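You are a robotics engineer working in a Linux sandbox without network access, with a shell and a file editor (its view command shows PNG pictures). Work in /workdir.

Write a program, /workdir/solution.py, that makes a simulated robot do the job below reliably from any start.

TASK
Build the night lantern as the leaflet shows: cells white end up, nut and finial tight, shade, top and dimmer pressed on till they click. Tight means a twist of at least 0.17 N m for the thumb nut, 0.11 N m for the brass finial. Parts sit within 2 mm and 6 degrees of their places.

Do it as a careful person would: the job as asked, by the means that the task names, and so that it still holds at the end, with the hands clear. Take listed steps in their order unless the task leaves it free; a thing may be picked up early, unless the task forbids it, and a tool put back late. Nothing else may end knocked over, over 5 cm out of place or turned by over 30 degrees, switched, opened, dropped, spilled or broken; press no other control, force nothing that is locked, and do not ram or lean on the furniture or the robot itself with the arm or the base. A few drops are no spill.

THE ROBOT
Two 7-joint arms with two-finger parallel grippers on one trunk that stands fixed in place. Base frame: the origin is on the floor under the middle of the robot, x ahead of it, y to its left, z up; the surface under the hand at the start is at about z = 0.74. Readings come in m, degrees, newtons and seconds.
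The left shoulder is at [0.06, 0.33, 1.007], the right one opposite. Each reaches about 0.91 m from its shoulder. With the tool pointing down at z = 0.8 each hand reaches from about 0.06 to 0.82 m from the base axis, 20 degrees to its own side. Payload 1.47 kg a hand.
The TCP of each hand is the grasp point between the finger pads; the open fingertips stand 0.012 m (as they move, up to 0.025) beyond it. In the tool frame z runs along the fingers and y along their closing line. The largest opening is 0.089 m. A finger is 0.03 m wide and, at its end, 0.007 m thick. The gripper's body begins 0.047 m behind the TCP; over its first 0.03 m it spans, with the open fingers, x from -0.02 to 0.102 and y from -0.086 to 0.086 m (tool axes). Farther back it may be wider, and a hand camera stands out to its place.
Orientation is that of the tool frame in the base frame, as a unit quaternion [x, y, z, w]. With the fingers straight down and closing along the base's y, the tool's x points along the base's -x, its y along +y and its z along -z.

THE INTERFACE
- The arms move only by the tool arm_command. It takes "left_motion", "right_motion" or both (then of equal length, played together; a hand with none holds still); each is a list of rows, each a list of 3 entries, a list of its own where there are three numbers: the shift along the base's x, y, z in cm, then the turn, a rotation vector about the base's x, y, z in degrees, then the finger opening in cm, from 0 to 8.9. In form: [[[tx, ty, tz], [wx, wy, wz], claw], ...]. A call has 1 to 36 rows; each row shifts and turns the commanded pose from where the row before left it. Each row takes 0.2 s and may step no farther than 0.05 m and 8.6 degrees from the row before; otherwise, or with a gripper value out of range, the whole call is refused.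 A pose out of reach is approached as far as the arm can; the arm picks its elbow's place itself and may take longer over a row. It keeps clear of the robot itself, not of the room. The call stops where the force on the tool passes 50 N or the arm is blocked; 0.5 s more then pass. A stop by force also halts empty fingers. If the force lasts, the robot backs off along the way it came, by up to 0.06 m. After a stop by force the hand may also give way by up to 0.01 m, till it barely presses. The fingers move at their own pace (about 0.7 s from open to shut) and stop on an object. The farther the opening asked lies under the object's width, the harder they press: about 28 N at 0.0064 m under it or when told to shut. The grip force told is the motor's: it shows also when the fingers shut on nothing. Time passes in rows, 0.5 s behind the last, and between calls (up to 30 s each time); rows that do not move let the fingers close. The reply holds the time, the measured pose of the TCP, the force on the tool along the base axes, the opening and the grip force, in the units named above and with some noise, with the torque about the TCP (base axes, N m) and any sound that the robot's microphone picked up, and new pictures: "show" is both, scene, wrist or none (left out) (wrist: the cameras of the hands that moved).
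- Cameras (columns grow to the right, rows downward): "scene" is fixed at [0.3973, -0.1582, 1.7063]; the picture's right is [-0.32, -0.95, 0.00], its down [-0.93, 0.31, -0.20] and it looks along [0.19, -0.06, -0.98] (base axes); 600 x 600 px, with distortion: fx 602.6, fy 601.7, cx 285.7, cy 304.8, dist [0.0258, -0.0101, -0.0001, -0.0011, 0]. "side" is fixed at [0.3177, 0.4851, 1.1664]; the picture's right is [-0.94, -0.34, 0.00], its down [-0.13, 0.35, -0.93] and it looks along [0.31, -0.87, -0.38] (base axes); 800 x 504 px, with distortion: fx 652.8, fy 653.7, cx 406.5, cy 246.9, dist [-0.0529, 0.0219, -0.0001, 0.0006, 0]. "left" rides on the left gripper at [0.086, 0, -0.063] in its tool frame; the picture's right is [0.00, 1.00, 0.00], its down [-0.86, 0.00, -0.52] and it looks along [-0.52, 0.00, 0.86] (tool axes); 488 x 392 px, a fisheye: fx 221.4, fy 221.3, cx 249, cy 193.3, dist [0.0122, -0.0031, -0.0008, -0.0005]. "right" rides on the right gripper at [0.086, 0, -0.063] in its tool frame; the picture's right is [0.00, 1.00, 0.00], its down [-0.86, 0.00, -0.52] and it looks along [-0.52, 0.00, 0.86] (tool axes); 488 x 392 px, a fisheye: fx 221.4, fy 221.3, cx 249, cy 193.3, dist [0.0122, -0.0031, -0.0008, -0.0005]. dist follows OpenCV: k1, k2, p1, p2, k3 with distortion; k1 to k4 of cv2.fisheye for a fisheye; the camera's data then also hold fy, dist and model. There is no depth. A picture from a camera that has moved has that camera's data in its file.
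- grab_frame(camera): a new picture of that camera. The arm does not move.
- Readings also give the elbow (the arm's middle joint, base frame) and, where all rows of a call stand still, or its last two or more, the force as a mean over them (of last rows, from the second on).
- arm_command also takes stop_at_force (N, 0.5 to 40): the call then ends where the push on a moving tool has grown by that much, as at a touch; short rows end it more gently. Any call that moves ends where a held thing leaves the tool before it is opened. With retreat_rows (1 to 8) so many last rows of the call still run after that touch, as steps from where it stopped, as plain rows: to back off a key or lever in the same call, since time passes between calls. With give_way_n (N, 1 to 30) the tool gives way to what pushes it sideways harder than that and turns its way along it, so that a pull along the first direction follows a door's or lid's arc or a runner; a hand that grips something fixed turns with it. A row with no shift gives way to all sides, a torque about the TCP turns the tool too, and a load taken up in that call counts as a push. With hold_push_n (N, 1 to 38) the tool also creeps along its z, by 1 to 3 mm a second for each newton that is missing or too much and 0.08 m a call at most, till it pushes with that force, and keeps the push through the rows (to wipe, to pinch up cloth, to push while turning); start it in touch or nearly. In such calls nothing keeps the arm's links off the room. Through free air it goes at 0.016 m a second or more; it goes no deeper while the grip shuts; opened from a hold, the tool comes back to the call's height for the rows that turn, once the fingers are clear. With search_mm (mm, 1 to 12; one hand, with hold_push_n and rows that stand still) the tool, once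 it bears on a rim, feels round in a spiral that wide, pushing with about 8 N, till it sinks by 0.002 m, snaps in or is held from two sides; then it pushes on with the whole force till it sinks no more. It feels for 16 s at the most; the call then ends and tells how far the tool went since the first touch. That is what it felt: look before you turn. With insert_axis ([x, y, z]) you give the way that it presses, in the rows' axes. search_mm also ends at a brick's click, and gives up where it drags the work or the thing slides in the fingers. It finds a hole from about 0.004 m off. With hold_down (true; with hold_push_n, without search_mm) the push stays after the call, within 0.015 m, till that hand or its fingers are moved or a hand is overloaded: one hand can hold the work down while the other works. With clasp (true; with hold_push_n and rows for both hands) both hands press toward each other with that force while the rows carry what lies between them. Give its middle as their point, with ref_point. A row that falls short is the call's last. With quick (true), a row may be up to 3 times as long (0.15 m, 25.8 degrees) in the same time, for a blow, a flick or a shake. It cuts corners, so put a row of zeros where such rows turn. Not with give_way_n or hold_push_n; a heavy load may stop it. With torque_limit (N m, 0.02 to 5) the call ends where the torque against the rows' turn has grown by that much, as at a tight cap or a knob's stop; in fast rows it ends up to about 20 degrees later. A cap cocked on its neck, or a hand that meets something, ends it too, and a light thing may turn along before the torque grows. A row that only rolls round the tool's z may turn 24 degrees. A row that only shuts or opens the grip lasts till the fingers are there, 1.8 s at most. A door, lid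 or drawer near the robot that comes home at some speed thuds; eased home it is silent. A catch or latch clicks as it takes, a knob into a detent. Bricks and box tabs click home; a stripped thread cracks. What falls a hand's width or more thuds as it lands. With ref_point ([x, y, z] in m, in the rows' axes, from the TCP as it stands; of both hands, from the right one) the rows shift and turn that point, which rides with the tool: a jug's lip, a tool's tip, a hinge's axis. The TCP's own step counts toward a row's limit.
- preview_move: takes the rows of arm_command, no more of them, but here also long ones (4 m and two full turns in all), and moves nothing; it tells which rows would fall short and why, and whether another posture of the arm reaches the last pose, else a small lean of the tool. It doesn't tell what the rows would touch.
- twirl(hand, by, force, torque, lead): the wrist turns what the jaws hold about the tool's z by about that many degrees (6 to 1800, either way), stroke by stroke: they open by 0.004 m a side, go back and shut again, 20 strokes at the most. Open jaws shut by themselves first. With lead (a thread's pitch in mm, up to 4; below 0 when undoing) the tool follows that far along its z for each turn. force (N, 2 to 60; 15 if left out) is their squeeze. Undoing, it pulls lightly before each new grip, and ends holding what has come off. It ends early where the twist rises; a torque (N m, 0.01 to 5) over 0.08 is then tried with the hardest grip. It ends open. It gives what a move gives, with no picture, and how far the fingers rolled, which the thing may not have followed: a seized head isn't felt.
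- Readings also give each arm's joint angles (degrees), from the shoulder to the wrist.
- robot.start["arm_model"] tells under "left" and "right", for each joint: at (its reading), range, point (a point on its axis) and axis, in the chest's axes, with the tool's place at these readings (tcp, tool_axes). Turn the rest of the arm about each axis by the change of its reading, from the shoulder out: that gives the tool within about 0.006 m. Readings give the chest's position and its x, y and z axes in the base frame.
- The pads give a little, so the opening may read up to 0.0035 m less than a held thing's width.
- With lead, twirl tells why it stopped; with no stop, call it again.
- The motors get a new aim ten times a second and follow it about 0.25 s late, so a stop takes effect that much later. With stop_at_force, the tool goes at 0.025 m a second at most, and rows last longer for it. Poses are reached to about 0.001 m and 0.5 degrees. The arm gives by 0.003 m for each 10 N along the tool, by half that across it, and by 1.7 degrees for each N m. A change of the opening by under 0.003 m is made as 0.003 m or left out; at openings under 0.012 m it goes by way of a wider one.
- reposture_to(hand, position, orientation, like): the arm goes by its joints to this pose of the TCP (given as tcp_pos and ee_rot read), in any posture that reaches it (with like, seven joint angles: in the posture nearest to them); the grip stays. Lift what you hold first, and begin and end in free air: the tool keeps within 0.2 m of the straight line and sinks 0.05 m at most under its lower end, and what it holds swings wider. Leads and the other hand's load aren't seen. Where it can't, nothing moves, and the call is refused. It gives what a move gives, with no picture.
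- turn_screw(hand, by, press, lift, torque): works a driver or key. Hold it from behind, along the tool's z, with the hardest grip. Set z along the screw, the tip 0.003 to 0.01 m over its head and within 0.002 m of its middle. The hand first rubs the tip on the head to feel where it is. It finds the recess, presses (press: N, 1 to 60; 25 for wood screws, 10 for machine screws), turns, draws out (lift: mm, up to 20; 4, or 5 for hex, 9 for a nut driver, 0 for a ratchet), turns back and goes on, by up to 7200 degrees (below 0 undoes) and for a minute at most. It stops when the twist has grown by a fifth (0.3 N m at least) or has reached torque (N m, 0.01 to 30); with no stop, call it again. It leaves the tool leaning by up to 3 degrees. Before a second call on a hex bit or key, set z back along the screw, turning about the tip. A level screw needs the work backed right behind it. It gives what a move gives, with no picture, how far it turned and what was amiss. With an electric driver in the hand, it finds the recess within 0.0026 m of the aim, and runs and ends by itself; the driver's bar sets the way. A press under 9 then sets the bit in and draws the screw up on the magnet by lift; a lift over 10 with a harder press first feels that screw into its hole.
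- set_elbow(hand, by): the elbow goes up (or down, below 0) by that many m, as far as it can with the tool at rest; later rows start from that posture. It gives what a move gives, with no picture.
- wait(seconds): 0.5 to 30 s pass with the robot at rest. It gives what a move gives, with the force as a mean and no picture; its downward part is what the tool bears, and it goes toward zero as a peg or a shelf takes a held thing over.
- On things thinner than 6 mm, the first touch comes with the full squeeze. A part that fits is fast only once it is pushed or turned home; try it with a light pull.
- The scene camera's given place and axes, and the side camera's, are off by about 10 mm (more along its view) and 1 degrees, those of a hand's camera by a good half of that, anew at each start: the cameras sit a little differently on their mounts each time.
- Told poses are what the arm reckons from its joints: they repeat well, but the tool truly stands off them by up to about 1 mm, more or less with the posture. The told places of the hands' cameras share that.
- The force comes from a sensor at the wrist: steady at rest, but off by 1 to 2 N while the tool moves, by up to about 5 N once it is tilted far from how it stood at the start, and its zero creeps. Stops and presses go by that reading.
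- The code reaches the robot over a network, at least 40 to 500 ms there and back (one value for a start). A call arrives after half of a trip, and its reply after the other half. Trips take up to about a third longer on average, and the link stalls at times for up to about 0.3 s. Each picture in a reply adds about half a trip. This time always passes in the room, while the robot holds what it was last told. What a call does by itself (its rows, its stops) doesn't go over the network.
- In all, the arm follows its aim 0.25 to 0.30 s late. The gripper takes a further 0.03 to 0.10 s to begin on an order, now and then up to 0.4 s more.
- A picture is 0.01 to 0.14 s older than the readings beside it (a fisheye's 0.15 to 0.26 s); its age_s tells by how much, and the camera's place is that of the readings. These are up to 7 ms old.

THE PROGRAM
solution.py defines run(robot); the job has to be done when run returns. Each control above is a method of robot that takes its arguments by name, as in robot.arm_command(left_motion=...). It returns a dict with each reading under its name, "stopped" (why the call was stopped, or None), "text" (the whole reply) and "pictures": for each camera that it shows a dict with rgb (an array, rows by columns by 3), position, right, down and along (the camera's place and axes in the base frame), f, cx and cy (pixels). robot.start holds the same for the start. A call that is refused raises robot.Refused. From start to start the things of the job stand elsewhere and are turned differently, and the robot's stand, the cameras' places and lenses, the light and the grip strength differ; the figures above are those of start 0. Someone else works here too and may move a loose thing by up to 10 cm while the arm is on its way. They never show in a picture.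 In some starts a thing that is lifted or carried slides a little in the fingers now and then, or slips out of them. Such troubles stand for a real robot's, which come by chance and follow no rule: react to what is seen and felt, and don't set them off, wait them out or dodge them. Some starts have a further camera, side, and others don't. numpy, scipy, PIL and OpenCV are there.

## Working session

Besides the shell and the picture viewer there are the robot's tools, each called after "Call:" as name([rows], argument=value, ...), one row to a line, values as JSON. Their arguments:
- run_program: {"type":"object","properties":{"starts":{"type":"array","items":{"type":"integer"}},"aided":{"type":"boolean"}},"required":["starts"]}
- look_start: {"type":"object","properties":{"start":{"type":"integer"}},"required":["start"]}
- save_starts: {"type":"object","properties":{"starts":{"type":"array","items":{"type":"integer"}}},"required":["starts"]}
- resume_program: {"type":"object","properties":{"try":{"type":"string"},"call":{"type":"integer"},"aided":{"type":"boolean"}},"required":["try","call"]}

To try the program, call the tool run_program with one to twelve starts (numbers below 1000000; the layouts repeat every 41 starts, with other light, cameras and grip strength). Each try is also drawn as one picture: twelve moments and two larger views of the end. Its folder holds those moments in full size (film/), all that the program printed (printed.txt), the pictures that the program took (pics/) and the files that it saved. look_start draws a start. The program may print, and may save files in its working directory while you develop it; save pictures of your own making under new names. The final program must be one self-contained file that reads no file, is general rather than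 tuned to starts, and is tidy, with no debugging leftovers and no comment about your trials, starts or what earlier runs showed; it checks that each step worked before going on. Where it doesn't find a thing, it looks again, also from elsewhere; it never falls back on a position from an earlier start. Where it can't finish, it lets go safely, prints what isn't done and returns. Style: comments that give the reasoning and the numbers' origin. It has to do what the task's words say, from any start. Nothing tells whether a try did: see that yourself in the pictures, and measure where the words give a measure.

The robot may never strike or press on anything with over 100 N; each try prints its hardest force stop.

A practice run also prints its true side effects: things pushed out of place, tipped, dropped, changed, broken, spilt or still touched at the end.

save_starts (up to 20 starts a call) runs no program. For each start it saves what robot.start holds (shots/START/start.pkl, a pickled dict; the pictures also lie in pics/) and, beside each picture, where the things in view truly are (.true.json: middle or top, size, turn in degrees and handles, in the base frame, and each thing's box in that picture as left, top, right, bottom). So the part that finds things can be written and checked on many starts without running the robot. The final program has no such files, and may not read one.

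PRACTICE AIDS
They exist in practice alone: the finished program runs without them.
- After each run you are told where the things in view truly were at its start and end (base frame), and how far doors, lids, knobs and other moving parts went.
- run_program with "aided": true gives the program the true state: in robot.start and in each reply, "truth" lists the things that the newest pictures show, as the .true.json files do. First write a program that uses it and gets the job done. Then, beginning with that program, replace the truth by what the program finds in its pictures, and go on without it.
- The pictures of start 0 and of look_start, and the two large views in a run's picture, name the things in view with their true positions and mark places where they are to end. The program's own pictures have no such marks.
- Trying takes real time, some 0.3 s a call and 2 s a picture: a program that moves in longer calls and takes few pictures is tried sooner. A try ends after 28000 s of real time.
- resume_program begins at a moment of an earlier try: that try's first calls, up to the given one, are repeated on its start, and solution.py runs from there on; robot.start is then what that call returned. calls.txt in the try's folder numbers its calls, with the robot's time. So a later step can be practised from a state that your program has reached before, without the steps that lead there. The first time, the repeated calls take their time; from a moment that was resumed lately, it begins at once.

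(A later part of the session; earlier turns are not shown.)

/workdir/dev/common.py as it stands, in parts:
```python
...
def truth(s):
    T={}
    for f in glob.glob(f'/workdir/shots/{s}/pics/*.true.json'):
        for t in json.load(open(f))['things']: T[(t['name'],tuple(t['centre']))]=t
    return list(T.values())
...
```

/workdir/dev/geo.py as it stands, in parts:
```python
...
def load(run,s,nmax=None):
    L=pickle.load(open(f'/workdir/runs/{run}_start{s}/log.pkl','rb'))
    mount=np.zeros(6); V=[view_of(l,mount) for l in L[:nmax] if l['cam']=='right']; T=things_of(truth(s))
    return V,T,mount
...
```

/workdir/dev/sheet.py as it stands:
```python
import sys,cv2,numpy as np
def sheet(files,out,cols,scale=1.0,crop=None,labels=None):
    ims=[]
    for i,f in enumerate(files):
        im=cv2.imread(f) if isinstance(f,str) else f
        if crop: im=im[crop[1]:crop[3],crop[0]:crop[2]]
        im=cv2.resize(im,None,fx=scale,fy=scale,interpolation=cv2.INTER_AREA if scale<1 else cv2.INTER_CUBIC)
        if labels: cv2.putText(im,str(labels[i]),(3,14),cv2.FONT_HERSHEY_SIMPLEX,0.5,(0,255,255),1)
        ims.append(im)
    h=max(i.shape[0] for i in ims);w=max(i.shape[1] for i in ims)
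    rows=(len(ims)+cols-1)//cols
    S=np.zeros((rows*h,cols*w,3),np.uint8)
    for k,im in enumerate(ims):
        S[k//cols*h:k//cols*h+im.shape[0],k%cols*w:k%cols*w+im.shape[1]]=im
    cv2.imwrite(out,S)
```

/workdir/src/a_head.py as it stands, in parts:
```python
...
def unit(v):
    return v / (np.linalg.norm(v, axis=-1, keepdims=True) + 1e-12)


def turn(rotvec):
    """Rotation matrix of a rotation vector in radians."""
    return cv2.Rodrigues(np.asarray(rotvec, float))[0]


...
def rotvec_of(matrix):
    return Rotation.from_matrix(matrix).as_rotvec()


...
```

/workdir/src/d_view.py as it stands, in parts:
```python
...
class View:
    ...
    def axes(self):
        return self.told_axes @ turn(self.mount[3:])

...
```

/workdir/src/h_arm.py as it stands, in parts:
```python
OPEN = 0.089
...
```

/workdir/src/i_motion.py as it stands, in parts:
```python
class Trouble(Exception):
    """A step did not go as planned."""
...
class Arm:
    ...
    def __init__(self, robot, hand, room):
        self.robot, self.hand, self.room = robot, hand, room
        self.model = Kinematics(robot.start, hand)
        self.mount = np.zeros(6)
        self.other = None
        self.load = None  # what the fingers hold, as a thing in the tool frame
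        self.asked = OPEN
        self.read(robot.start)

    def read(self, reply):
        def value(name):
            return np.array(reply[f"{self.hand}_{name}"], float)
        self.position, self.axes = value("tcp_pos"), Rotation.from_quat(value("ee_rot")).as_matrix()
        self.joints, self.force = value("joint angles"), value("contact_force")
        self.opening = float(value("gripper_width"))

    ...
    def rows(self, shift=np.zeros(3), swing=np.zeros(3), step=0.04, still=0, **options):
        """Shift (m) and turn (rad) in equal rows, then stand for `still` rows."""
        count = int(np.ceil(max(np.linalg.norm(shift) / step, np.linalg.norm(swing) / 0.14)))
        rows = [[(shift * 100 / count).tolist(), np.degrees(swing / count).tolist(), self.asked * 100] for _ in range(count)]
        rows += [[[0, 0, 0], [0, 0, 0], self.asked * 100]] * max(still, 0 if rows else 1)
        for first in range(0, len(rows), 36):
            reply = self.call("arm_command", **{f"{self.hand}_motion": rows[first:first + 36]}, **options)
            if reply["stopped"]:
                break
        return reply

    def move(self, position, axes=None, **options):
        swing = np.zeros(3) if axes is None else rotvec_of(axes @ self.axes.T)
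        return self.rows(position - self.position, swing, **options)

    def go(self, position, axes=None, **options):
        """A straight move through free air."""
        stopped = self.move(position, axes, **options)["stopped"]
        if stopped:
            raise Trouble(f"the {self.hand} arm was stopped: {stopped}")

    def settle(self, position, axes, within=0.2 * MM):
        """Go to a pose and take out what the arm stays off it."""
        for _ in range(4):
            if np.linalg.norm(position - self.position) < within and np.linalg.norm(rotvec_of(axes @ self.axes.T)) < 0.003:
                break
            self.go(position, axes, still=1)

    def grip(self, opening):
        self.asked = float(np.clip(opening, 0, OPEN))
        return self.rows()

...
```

```bash
cd /workdir; python3 - <<'EOF'
import pickle,numpy as np
from scipy.spatial.transform import Rotation as Rot
np.set_printoptions(precision=2,suppress=True,linewidth=220,sign=' ')
st,log=pickle.load(open('runs/009_start19/log.pkl','rb'))
c=np.zeros(6); R0=None
for i,(n,kw,r) in enumerate(log,1):
    if i<4: continue
    if n=='arm_command': c+=np.sum([np.r_[np.array(x[0])*10,x[1]] for x in kw['right_motion']],0)
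    if n=='reposture_to': c=np.r_[(np.array(kw['position'])-[.55,-.15,.9])*1e3,0,0,0]
    R=Rot.from_quat(r['right_ee_rot']); R0=R0 or R
    m=np.r_[(np.array(r['right_tcp_pos'])-[.55,-.15,.9])*1e3,(R*R0.inv()).as_rotvec(degrees=True)]
    if n!='reposture_to': print(i,' '.join('%.2f'%x for x in c),'|',' '.join('%.1f'%x for x in m[:3]),'|',' '.join('%.1f'%x for x in m[3:]))
EOF
```

```text
4 0.15 0.00 0.00 0.00 0.00 0.00 | -0.1 -0.5 -0.1 | 0.0 0.0 0.0
5 0.30 0.00 0.00 0.00 0.00 0.00 | -0.1 -0.4 -0.1 | 0.0 0.0 0.0
6 0.45 0.00 0.00 0.00 0.00 0.00 | -0.1 -0.4 -0.1 | 0.0 0.0 0.0
7 0.60 0.00 0.00 0.00 0.00 0.00 | 0.6 0.5 0.0 | 0.0 0.0 0.0
8 0.75 0.00 0.00 0.00 0.00 0.00 | 0.7 0.4 0.1 | 0.0 0.0 0.0
9 0.90 0.00 0.00 0.00 0.00 0.00 | 0.7 0.4 0.1 | 0.0 0.0 0.0
10 1.05 0.00 0.00 0.00 0.00 0.00 | 0.7 0.4 0.1 | 0.0 0.0 0.0
11 1.20 0.00 0.00 0.00 0.00 0.00 | 0.7 0.4 0.1 | 0.0 0.0 0.0
12 1.35 0.00 0.00 0.00 0.00 0.00 | 0.7 0.4 0.1 | 0.0 0.0 0.0
13 1.50 0.00 0.00 0.00 0.00 0.00 | 0.7 0.4 0.1 | 0.0 0.0 0.0
14 1.65 0.00 0.00 0.00 0.00 0.00 | 1.2 -0.4 -0.3 | 0.0 0.0 0.0
15 1.80 0.00 0.00 0.00 0.00 0.00 | 1.2 -0.5 -0.2 | 0.0 0.0 0.0
16 1.95 0.00 0.00 0.00 0.00 0.00 | 1.2 -0.5 -0.2 | 0.0 0.0 0.0
17 2.10 0.00 0.00 0.00 0.00 0.00 | 1.2 -0.5 -0.2 | 0.0 0.0 0.0
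18 2.25 0.00 0.00 0.00 0.00 0.00 | 1.2 -0.5 -0.2 | 0.0 0.0 0.0
19 2.40 0.00 0.00 0.00 0.00 0.00 | 1.2 -0.5 -0.2 | 0.0 0.0 0.0
20 2.25 0.00 0.00 0.00 0.00 0.00 | 1.2 -0.5 -0.2 | 0.0 0.0 0.0
21 2.10 0.00 0.00 0.00 0.00 0.00 | 1.2 -0.5 -0.2 | 0.0 0.0 0.0
22 1.95 0.00 0.00 0.00 0.00 0.00 | 1.2 -0.5 -0.2 | 0.0 0.0 0.0
23 1.80 0.00 0.00 0.00 0.00 0.00 | 1.2 -0.5 -0.2 | 0.0 0.0 0.0
24 1.65 0.00 0.00 0.00 0.00 0.00 | 1.2 -0.5 -0.2 | 0.0 0.0 0.0
25 1.50 0.00 0.00 0.00 0.00 0.00 | 1.2 -0.5 -0.2 | 0.0 0.0 0.0
26 1.35 0.00 0.00 0.00 0.00 0.00 | 1.2 -0.5 -0.2 | 0.0 0.0 0.0
27 1.20 0.00 0.00 0.00 0.00 0.00 | 1.2 -0.5 -0.2 | 0.0 0.0 0.0
28 1.20 0.15 0.00 0.00 0.00 0.00 | 0.6 0.4 0.0 | 0.0 0.0 0.0
29 1.20 0.30 0.00 0.00 0.00 0.00 | 0.6 0.5 0.0 | 0.0 0.0 0.0
30 1.20 0.45 0.00 0.00 0.00 0.00 | 0.6 0.4 0.0 | 0.0 0.0 0.0
31 1.20 0.60 0.00 0.00 0.00 0.00 | 0.6 0.4 0.0 | 0.0 0.0 0.0
32 1.20 0.75 0.00 0.00 0.00 0.00 | 0.6 0.5 0.0 | 0.0 0.0 0.0
33 1.20 0.90 0.00 0.00 0.00 0.00 | 0.6 0.4 0.0 | 0.0 0.0 0.0
34 1.20 1.05 0.00 0.00 0.00 0.00 | 0.6 0.4 0.0 | 0.0 0.0 0.0
35 1.20 1.20 0.00 0.00 0.00 0.00 | 0.6 0.4 0.0 | 0.0 0.0 0.0
36 1.20 1.35 0.00 0.00 0.00 0.00 | 0.6 0.4 0.0 | 0.0 0.0 0.0
37 1.20 1.50 0.00 0.00 0.00 0.00 | 1.2 1.5 -0.3 | 0.0 0.0 0.0
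38 1.20 1.65 0.00 0.00 0.00 0.00 | 1.2 1.4 -0.3 | 0.0 0.0 0.0
39 1.20 1.80 0.00 0.00 0.00 0.00 | 1.2 1.4 -0.3 | 0.0 0.0 0.0
40 1.20 1.95 0.00 0.00 0.00 0.00 | 1.2 1.4 -0.2 | 0.0 0.0 0.0
41 1.20 2.10 0.00 0.00 0.00 0.00 | 1.2 1.4 -0.2 | 0.0 0.0 0.0
42 1.20 2.25 0.00 0.00 0.00 0.00 | 1.2 1.4 -0.3 | 0.0 0.0 0.0
43 1.20 2.40 0.00 0.00 0.00 0.00 | 1.2 1.4 -0.2 | 0.0 0.0 0.0
44 1.20 2.25 0.00 0.00 0.00 0.00 | 1.2 1.4 -0.3 | 0.0 0.0 0.0
45 1.20 2.10 0.00 0.00 0.00 0.00 | 1.2 1.4 -0.2 | 0.0 0.0 0.0
46 1.20 1.95 0.00 0.00 0.00 0.00 | 1.2 1.4 -0.2 | 0.0 0.0 0.0
47 1.20 1.80 0.00 0.00 0.00 0.00 | 1.2 1.4 -0.3 | 0.0 0.0 0.0
48 1.20 1.65 0.00 0.00 0.00 0.00 | 1.2 1.4 -0.2 | 0.0 0.0 0.0
49 1.20 1.50 0.00 0.00 0.00 0.00 | 1.2 1.4 -0.3 | 0.0 0.0 0.0
50 1.20 1.35 0.00 0.00 0.00 0.00 | 1.2 1.4 -0.2 | 0.0 0.0 0.0
51 1.20 1.20 0.00 0.00 0.00 0.00 | 1.2 1.4 -0.2 | 0.0 0.0 0.0
52 1.20 1.20 0.15 0.00 0.00 0.00 | 1.2 1.4 -0.3 | 0.0 0.0 0.0
53 1.20 1.20 0.30 0.00 0.00 0.00 | 1.2 1.4 -0.2 | 0.0 0.0 0.0
54 1.20 1.20 0.45 0.00 0.00 0.00 | 1.2 1.4 -0.3 | 0.0 0.0 0.0
55 1.20 1.20 0.60 0.00 0.00 0.00 | 1.2 1.4 -0.2 | 0.0 0.0 0.0
56 1.20 1.20 0.75 0.00 0.00 0.00 | 1.2 0.7 1.0 | 0.0 0.0 0.0
57 1.20 1.20 0.90 0.00 0.00 0.00 | 1.2 1.0 1.0 | 0.0 0.0 0.0
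58 1.20 1.20 1.05 0.00 0.00 0.00 | 1.2 0.9 0.9 | 0.0 0.0 0.0
59 1.20 1.20 1.20 0.00 0.00 0.00 | 1.2 0.9 0.9 | 0.0 0.0 0.0
60 1.20 1.20 1.35 0.00 0.00 0.00 | 1.2 0.9 0.9 | 0.0 0.0 0.0
61 1.20 1.20 1.50 0.00 0.00 0.00 | 1.2 0.9 0.9 | 0.0 0.0 0.0
62 1.20 1.20 1.65 0.00 0.00 0.00 | 1.2 0.9 0.9 | 0.0 0.0 0.0
63 1.20 1.20 1.80 0.00 0.00 0.00 | 1.2 0.9 0.9 | 0.0 0.0 0.0
64 1.20 1.20 1.95 0.00 0.00 0.00 | 1.2 0.9 0.9 | 0.0 0.0 0.0
65 1.20 1.20 2.10 0.00 0.00 0.00 | 1.2 0.9 0.9 | 0.0 0.0 0.0
66 1.20 1.20 2.25 0.00 0.00 0.00 | 1.1 1.1 1.9 | 0.0 0.0 0.0
67 1.20 1.20 2.40 0.00 0.00 0.00 | 1.0 0.9 1.7 | 0.0 0.0 0.0
68 1.20 1.20 2.25 0.00 0.00 0.00 | 1.1 0.9 1.7 | 0.0 0.0 0.0
69 1.20 1.20 2.10 0.00 0.00 0.00 | 1.1 0.9 1.7 | 0.0 0.0 0.0
70 1.20 1.20 1.95 0.00 0.00 0.00 | 1.1 0.9 1.7 | 0.0 0.0 0.0
71 1.20 1.20 1.80 0.00 0.00 0.00 | 1.1 0.9 1.7 | 0.0 0.0 0.0
72 1.20 1.20 1.65 0.00 0.00 0.00 | 1.1 0.9 1.7 | 0.0 0.0 0.0
73 1.20 1.20 1.50 0.00 0.00 0.00 | 0.9 0.8 0.6 | 0.0 0.0 0.0
74 1.20 1.20 1.35 0.00 0.00 0.00 | 1.0 0.9 0.7 | 0.0 0.0 0.0
75 1.20 1.20 1.20 0.00 0.00 0.00 | 0.9 0.9 0.7 | 0.0 0.0 0.0
76 1.20 1.20 1.20 0.08 0.00 0.00 | 1.0 0.9 0.7 | 0.0 0.0 0.0
77 1.20 1.20 1.20 0.16 0.00 0.00 | 0.9 0.9 0.7 | 0.0 0.0 0.0
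78 1.20 1.20 1.20 0.24 0.00 0.00 | 1.0 0.9 0.7 | 0.0 0.0 0.0
79 1.20 1.20 1.20 0.32 0.00 0.00 | 1.0 0.9 0.7 | 0.0 0.0 0.0
80 1.20 1.20 1.20 0.40 0.00 0.00 | 0.9 0.9 0.7 | 0.0 0.0 0.0
81 1.20 1.20 1.20 0.48 0.00 0.00 | 1.0 0.8 0.8 | 0.3 -0.4 -0.0
82 1.20 1.20 1.20 0.56 0.00 0.00 | 0.9 0.8 0.7 | 0.3 -0.3 -0.0
83 1.20 1.20 1.20 0.64 0.00 0.00 | 0.8 0.9 0.5 | 0.7 0.1 -0.0
84 1.20 1.20 1.20 0.72 0.00 0.00 | 1.0 0.7 0.7 | 0.7 0.1 -0.0
85 1.20 1.20 1.20 0.80 0.00 0.00 | 0.9 0.7 0.7 | 0.7 0.1 -0.0
86 1.20 1.20 1.20 0.88 0.00 0.00 | 1.0 0.7 0.7 | 0.7 0.1 -0.0
87 1.20 1.20 1.20 0.96 0.00 0.00 | 1.0 0.7 0.7 | 0.7 0.1 -0.0
88 1.20 1.20 1.20 1.04 0.00 0.00 | 0.9 0.7 0.7 | 0.7 0.1 -0.0
89 1.20 1.20 1.20 1.12 0.00 0.00 | 1.0 0.7 0.8 | 1.1 -0.3 -0.0
90 1.20 1.20 1.20 1.04 0.00 0.00 | 0.9 0.6 0.6 | 1.1 -0.3 -0.0
91 1.20 1.20 1.20 0.96 0.00 0.00 | 0.9 0.6 0.7 | 1.1 -0.3 -0.0
92 1.20 1.20 1.20 0.88 0.00 0.00 | 0.8 0.7 0.5 | 0.6 0.1 0.0
93 1.20 1.20 1.20 0.80 0.00 0.00 | 0.9 0.8 0.7 | 0.7 0.0 -0.0
94 1.20 1.20 1.20 0.72 0.00 0.00 | 0.9 0.7 0.6 | 0.7 0.0 -0.0
95 1.20 1.20 1.20 0.64 0.00 0.00 | 0.9 0.7 0.6 | 0.7 0.0 -0.0
96 1.20 1.20 1.20 0.56 0.00 0.00 | 0.9 0.7 0.6 | 0.7 0.0 -0.0
97 1.20 1.20 1.20 0.48 0.00 0.00 | 0.9 0.7 0.6 | 0.7 0.0 -0.0
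98 1.20 1.20 1.20 0.48 0.00 0.08 | 0.9 0.7 0.6 | 0.7 0.0 -0.0
99 1.20 1.20 1.20 0.48 0.00 0.16 | 0.9 0.7 0.6 | 0.7 0.0 -0.0
100 1.20 1.20 1.20 0.48 0.00 0.24 | 0.9 0.7 0.6 | 0.7 0.0 -0.0
101 1.20 1.20 1.20 0.48 0.00 0.32 | 1.1 0.8 0.8 | 0.3 -0.3 0.5
102 1.20 1.20 1.20 0.48 0.00 0.40 | 0.9 0.8 0.6 | 0.3 -0.3 0.5
103 1.20 1.20 1.20 0.48 0.00 0.48 | 0.9 0.8 0.7 | 0.3 -0.3 0.5
104 1.20 1.20 1.20 0.48 0.00 0.56 | 0.9 0.8 0.7 | 0.3 -0.3 0.5
105 1.20 1.20 1.20 0.48 0.00 0.64 | 0.9 0.8 0.7 | 0.3 -0.3 0.5
106 1.20 1.20 1.20 0.48 0.00 0.72 | 0.9 0.8 0.6 | 0.3 -0.3 0.5
107 1.20 1.20 1.20 0.48 0.00 0.80 | 0.9 0.8 0.7 | 0.3 -0.3 0.5
108 1.20 1.20 1.20 0.48 0.00 0.88 | 0.8 0.8 0.6 | 0.3 -0.3 0.9
109 1.20 1.20 1.20 0.48 0.00 0.96 | 0.9 0.8 0.7 | 0.3 -0.3 0.9
110 1.20 1.20 1.20 0.48 0.00 1.04 | 0.9 0.8 0.6 | 0.3 -0.3 0.9
111 1.20 1.20 1.20 0.48 0.00 1.12 | 0.9 0.8 0.6 | 0.3 -0.3 0.9
112 1.20 1.20 1.20 0.48 0.00 1.04 | 0.9 0.8 0.7 | 0.3 -0.3 0.9
113 1.20 1.20 1.20 0.48 0.00 0.96 | 0.9 0.8 0.7 | 0.3 -0.3 0.9
114 1.20 1.20 1.20 0.48 0.00 0.88 | 0.9 0.8 0.6 | 0.3 -0.3 0.9
115 1.20 1.20 1.20 0.48 0.00 0.80 | 0.9 0.8 0.6 | 0.3 -0.3 0.9
116 1.20 1.20 1.20 0.48 0.00 0.72 | 0.9 0.8 0.6 | 0.3 -0.3 0.9
117 1.20 1.20 1.20 0.48 0.00 0.64 | 0.9 0.8 0.6 | 0.3 -0.3 0.9
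118 1.20 1.20 1.20 0.48 0.00 0.56 | 0.9 0.8 0.7 | 0.3 -0.3 0.5
119 1.20 1.20 1.20 0.48 0.00 0.48 | 0.9 0.8 0.6 | 0.3 -0.3 0.5
121 0.00 0.00 0.00 0.00 0.00 0.00 | 0.0 -0.3 -0.3 | 0.0 0.0 0.0
123 0.15 0.00 0.00 0.00 0.00 0.00 | 0.2 -0.1 -0.1 | 0.0 0.0 0.0
125 0.30 0.00 0.00 0.00 0.00 0.00 | 0.2 -0.1 -0.1 | 0.0 0.0 0.0
127 0.45 0.00 0.00 0.00 0.00 0.00 | 0.2 -0.1 -0.1 | 0.0 0.0 0.0
129 0.60 0.00 0.00 0.00 0.00 0.00 | 0.2 -0.1 -0.1 | 0.0 0.0 0.0
131 0.75 0.00 0.00 0.00 0.00 0.00 | 0.2 -0.1 -0.1 | 0.0 0.0 0.0
133 0.90 0.00 0.00 0.00 0.00 0.00 | 0.6 -0.5 -0.2 | 0.0 0.0 0.0
135 1.05 0.00 0.00 0.00 0.00 0.00 | 0.6 -0.5 -0.2 | 0.0 0.0 0.0
137 1.20 0.00 0.00 0.00 0.00 0.00 | 1.5 0.1 -0.1 | 0.0 0.0 0.0
139 1.35 0.00 0.00 0.00 0.00 0.00 | 1.5 0.1 -0.1 | 0.0 0.0 0.0
141 1.50 0.00 0.00 0.00 0.00 0.00 | 1.5 0.1 -0.1 | 0.0 0.0 0.0
143 1.65 0.00 0.00 0.00 0.00 0.00 | 1.5 0.1 -0.1 | 0.0 0.0 0.0
144 1.65 0.00 -8.00 0.00 0.00 0.00 | 1.4 0.3 -8.3 | 0.0 0.0 0.0
145 1.65 0.00 -16.00 0.00 0.00 0.00 | 1.6 0.2 -16.4 | 0.0 0.0 0.0
146 1.65 0.00 -24.00 0.00 0.00 0.00 | 1.6 0.0 -24.3 | 0.0 0.0 0.0
147 1.65 0.00 -32.00 0.00 0.00 0.00 | 1.6 0.4 -32.4 | -0.1 -0.0 0.0
148 1.65 0.00 -24.00 0.00 0.00 0.00 | 1.6 -0.2 -24.1 | 0.0 0.0 0.0
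149 1.65 0.00 -16.00 0.00 0.00 0.00 | 1.7 -0.2 -15.5 | -0.1 -0.0 0.0
150 1.65 0.00 -8.00 0.00 0.00 0.00 | 1.6 -0.4 -8.2 | 0.0 0.0 0.0
151 1.65 0.00 0.00 0.00 0.00 0.00 | 1.8 0.0 0.3 | 0.0 0.0 0.0
152 1.65 0.00 -8.00 0.00 0.00 0.00 | 1.6 -0.2 -8.4 | -0.1 -0.0 0.0
153 1.65 0.00 -16.00 0.00 0.00 0.00 | 2.0 0.2 -15.7 | 0.0 0.0 0.0
154 1.65 0.00 -24.00 0.00 0.00 0.00 | 1.5 0.6 -24.2 | 0.0 0.0 0.0
155 1.65 0.00 -32.00 0.00 0.00 0.00 | 1.6 0.1 -32.0 | 0.0 0.0 0.0
156 1.65 0.00 -24.00 0.00 0.00 0.00 | 1.7 0.1 -23.8 | 0.0 0.0 0.0
157 1.65 0.00 -16.00 0.00 0.00 0.00 | 1.6 -0.2 -16.0 | -0.1 -0.0 0.0
158 1.65 0.00 -8.00 0.00 0.00 0.00 | 1.7 0.1 -7.9 | 0.0 0.0 0.0
159 1.65 0.00 0.00 0.00 0.00 0.00 | 1.6 0.0 0.3 | 0.0 0.0 0.0
160 1.65 0.00 -8.00 0.00 0.00 0.00 | 1.7 0.0 -7.9 | -0.1 -0.0 0.0
161 1.65 0.00 -16.00 0.00 0.00 0.00 | 1.8 -0.1 -16.1 | 0.0 0.0 0.0
162 1.65 0.00 -24.00 0.00 0.00 0.00 | 1.6 0.1 -24.2 | 0.0 0.0 0.0
163 1.65 0.00 -32.00 0.00 0.00 0.00 | 1.6 0.0 -31.9 | 0.0 0.0 0.0
164 1.65 0.00 -24.00 0.00 0.00 0.00 | 1.5 0.1 -24.2 | 0.0 0.0 0.0
165 1.65 0.00 -16.00 0.00 0.00 0.00 | 1.5 -0.2 -16.2 | 0.0 0.0 0.0
166 1.65 0.00 -8.00 0.00 0.00 0.00 | 1.5 0.1 -8.6 | 0.0 0.0 0.0
167 1.65 0.00 0.00 0.00 0.00 0.00 | 1.2 0.0 -0.1 | 0.0 0.0 0.0
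168 1.65 0.00 -8.00 0.00 0.00 0.00 | 1.5 0.3 -7.8 | -0.1 -0.0 0.0
169 1.65 0.00 -16.00 0.00 0.00 0.00 | 1.4 -0.1 -16.2 | 0.0 0.0 0.0
170 1.65 0.00 -24.00 0.00 0.00 0.00 | 1.6 0.1 -24.1 | 0.0 0.0 0.0
171 1.65 0.00 -32.00 0.00 0.00 0.00 | 2.0 0.0 -32.0 | 0.0 0.0 0.0
172 1.65 0.00 -24.00 0.00 0.00 0.00 | 1.6 0.0 -24.1 | 0.0 0.0 0.0
173 1.65 0.00 -16.00 0.00 0.00 0.00 | 1.5 -0.3 -15.8 | 0.0 0.0 0.0
174 1.65 0.00 -8.00 0.00 0.00 0.00 | 1.6 0.3 -8.1 | 0.0 0.0 0.0
175 1.65 0.00 0.00 0.00 0.00 0.00 | 1.5 -0.2 0.2 | -0.1 -0.0 0.0
```

```bash
cd /workdir; python3 - <<'EOF'
import sys; sys.path.insert(0,'dev')
from common import *
st,log=pickle.load(open('runs/008_start19/log.pkl','rb'))
ims=[];lab=[]
for i in (37,43,47,96,122,126,143,149,155,172,178,180):
    while 'right' not in (log[i-1][2].get('pictures') or {}): i+=1
    im=log[i-1][2]['pictures']['right']['rgb'][90:370,100:400,::-1]
    ims.append(((im/255.)**0.6*255).astype(np.uint8)); lab.append(i)
sheet(ims,'view/a.png',4,1.6,labels=lab)
EOF
```

```text
(no output)
```

View /workdir/view/a.png

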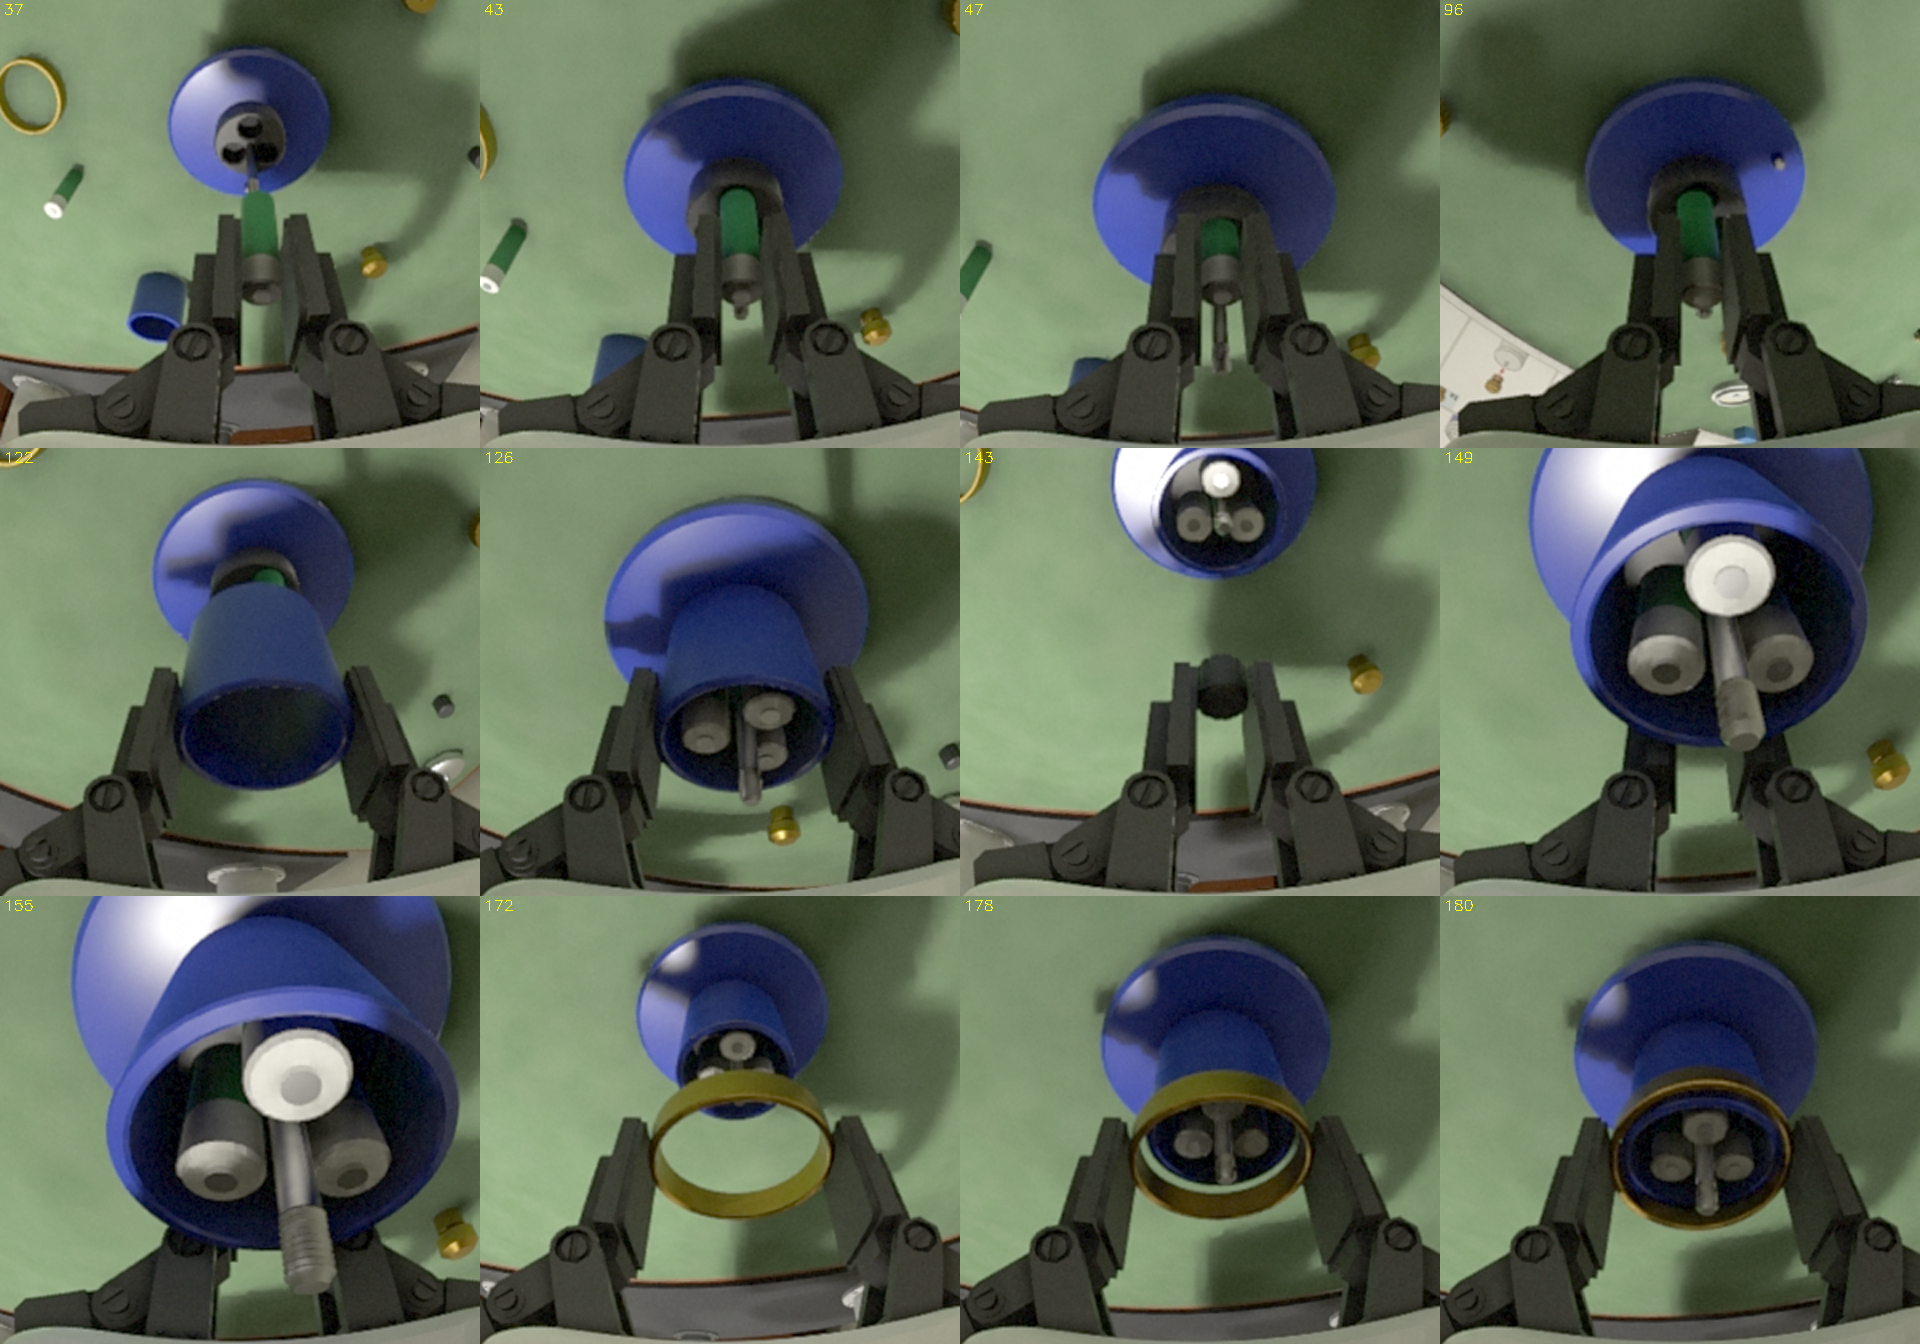

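```bash
cd /workdir; python3 - <<'EOF'
import sys; sys.path.insert(0,'dev')
from common import *
N=['lantern foot','green cell','battery barrel','brass collar','light plate','amber filter','thumb nut','lantern shade','lantern top','brass finial','dimmer cap']
for s in range(30):
    T=truth(s); P=np.array([t['centre'][:2] for t in T if t['name'] in N]); f=[t for t in T if t['name']==N[0]]
    w=[t for t in T if t['name']=='anchor winch']
    wall=w[0]['centre'][1]-0.665 if w else np.nan
    d=np.hypot(P[:,0]-.06,P[:,1]+.33)
    print(s,len(P),'foot',f[0]['centre'][:2] if f else None,'wall %.2f'%wall,'near wall %.3f'%(P[:,1].min()-wall),'reach',np.sort(d)[-3:].round(2),'min x',P[:,0].min())
EOF
python3 - <<'EOF'
p='/workdir/src/i_motion.py'; s=open(p).read()
s=s.replace("""        self.asked = OPEN
        self.read(robot.start)
""","""        self.asked = OPEN
        self.read(robot.start)
        # The arm follows its aim in steps of 1 mm and half a degree. Moves are reckoned from
        # the aim, not from the reading, or these errors would add up.
        self.aim, self.aim_axes = self.position, self.axes
""")
s=s.replace("""            if reply["stopped"]:
                break
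        return reply

    def move(self, position, axes=None, **options):
        swing = np.zeros(3) if axes is None else rotvec_of(axes @ self.axes.T)
        return self.rows(position - self.position, swing, **options)
""","""            if reply["stopped"]:
                break
        if not reply["stopped"] and "hold_push_n" not in options:
            self.aim, self.aim_axes = self.aim + shift, turn(swing) @ self.aim_axes
        elif "stop_at_force" in options and not swing.any():  # the aim stays on the line
            self.aim = self.aim + unit(shift) * (unit(shift) @ (self.position - self.aim))
        else:
            self.aim, self.aim_axes = self.position, self.axes
        return reply

    def move(self, position, axes=None, **options):
        swing = np.zeros(3) if axes is None else rotvec_of(axes @ self.aim_axes.T)
        return self.rows(position - self.aim, swing * (np.linalg.norm(swing) > 1e-6), **options)
""")
a=s.index("    def settle("); b=s.index("    def grip(")
s=s[:a]+s[b:]
s=s.replace("""            if reply["stopped"]:
                raise Trouble(f"the {self.hand} arm was stopped: {reply['stopped']}")
""","""            self.aim, self.aim_axes = (self.position, self.axes) if reply["stopped"] else (place, tool)
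            if reply["stopped"]:
                raise Trouble(f"the {self.hand} arm was stopped: {reply['stopped']}")
""")
open(p,'w').write(s)
EOF
```

```text
0 13 foot [0.614, -0.27] wall -0.55 near wall 0.085 reach [0.69 0.71 0.74] min x 0.415
1 13 foot [0.568, -0.217] wall -0.50 near wall 0.112 reach [0.71 0.72 0.81] min x 0.422
2 13 foot [0.677, -0.235] wall -0.55 near wall 0.101 reach [0.72 0.75 0.83] min x 0.496
3 13 foot [0.519, -0.308] wall -0.50 near wall 0.111 reach [0.68 0.71 0.74] min x 0.382
4 13 foot [0.599, -0.278] wall -0.60 near wall 0.092 reach [0.63 0.69 0.74] min x 0.349
5 13 foot [0.574, -0.164] wall -0.50 near wall 0.104 reach [0.64 0.7  0.71] min x 0.363
6 13 foot [0.625, -0.485] wall -0.55 near wall 0.065 reach [0.62 0.66 0.72] min x 0.346
7 13 foot [0.526, -0.178] wall -0.55 near wall 0.066 reach [0.65 0.68 0.72] min x 0.379
8 13 foot [0.459, -0.156] wall -0.55 near wall 0.084 reach [0.7  0.78 0.83] min x 0.428
9 13 foot [0.568, -0.214] wall -0.55 near wall 0.059 reach [0.56 0.58 0.62] min x 0.356
10 13 foot [0.569, -0.144] wall -0.50 near wall 0.091 reach [0.66 0.67 0.77] min x 0.372
11 13 foot [0.603, -0.107] wall -0.50 near wall 0.070 reach [0.6  0.64 0.68] min x 0.41
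12 13 foot [0.54, -0.263] wall -0.55 near wall 0.114 reach [0.65 0.68 0.74] min x 0.395
13 13 foot [0.611, -0.148] wall -0.50 near wall 0.073 reach [0.66 0.66 0.73] min x 0.449
14 13 foot [0.665, -0.298] wall -0.50 near wall 0.173 reach [0.64 0.72 0.8 ] min x 0.37
15 13 foot [0.525, -0.209] wall -0.55 near wall 0.137 reach [0.7  0.73 0.76] min x 0.45
16 13 foot [0.458, -0.243] wall -0.50 near wall 0.159 reach [0.62 0.65 0.66] min x 0.343
17 13 foot [0.429, -0.186] wall -0.55 near wall 0.034 reach [0.6  0.71 0.73] min x 0.429
18 13 foot [0.577, -0.163] wall -0.50 near wall 0.082 reach [0.58 0.62 0.67] min x 0.351
19 13 foot [0.554, -0.145] wall -0.50 near wall 0.086 reach [0.64 0.65 0.76] min x 0.382
20 13 foot [0.379, -0.256] wall -0.50 near wall 0.147 reach [0.66 0.73 0.76] min x 0.379
21 13 foot [0.665, -0.158] wall -0.50 near wall 0.082 reach [0.7  0.76 0.8 ] min x 0.475
22 13 foot [0.519, -0.282] wall -0.60 near wall 0.101 reach [0.63 0.65 0.7 ] min x 0.373
23 13 foot [0.513, -0.28] wall -0.55 near wall 0.071 reach [0.61 0.65 0.66] min x 0.402
24 13 foot [0.642, -0.176] wall -0.50 near wall 0.147 reach [0.71 0.72 0.75] min x 0.37
25 13 foot [0.751, -0.303] wall -0.55 near wall 0.086 reach [0.59 0.68 0.69] min x 0.4
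26 13 foot [0.581, -0.127] wall -0.50 near wall 0.156 reach [0.67 0.67 0.8 ] min x 0.38
27 13 foot [0.593, -0.104] wall -0.50 near wall 0.064 reach [0.65 0.73 0.81] min x 0.351
28 13 foot [0.616, -0.103] wall -0.50 near wall 0.188 reach [0.68 0.71 0.79] min x 0.358
29 13 foot [0.68, -0.341] wall -0.50 near wall 0.100 reach [0.66 0.73 0.76] min x 0.392
```

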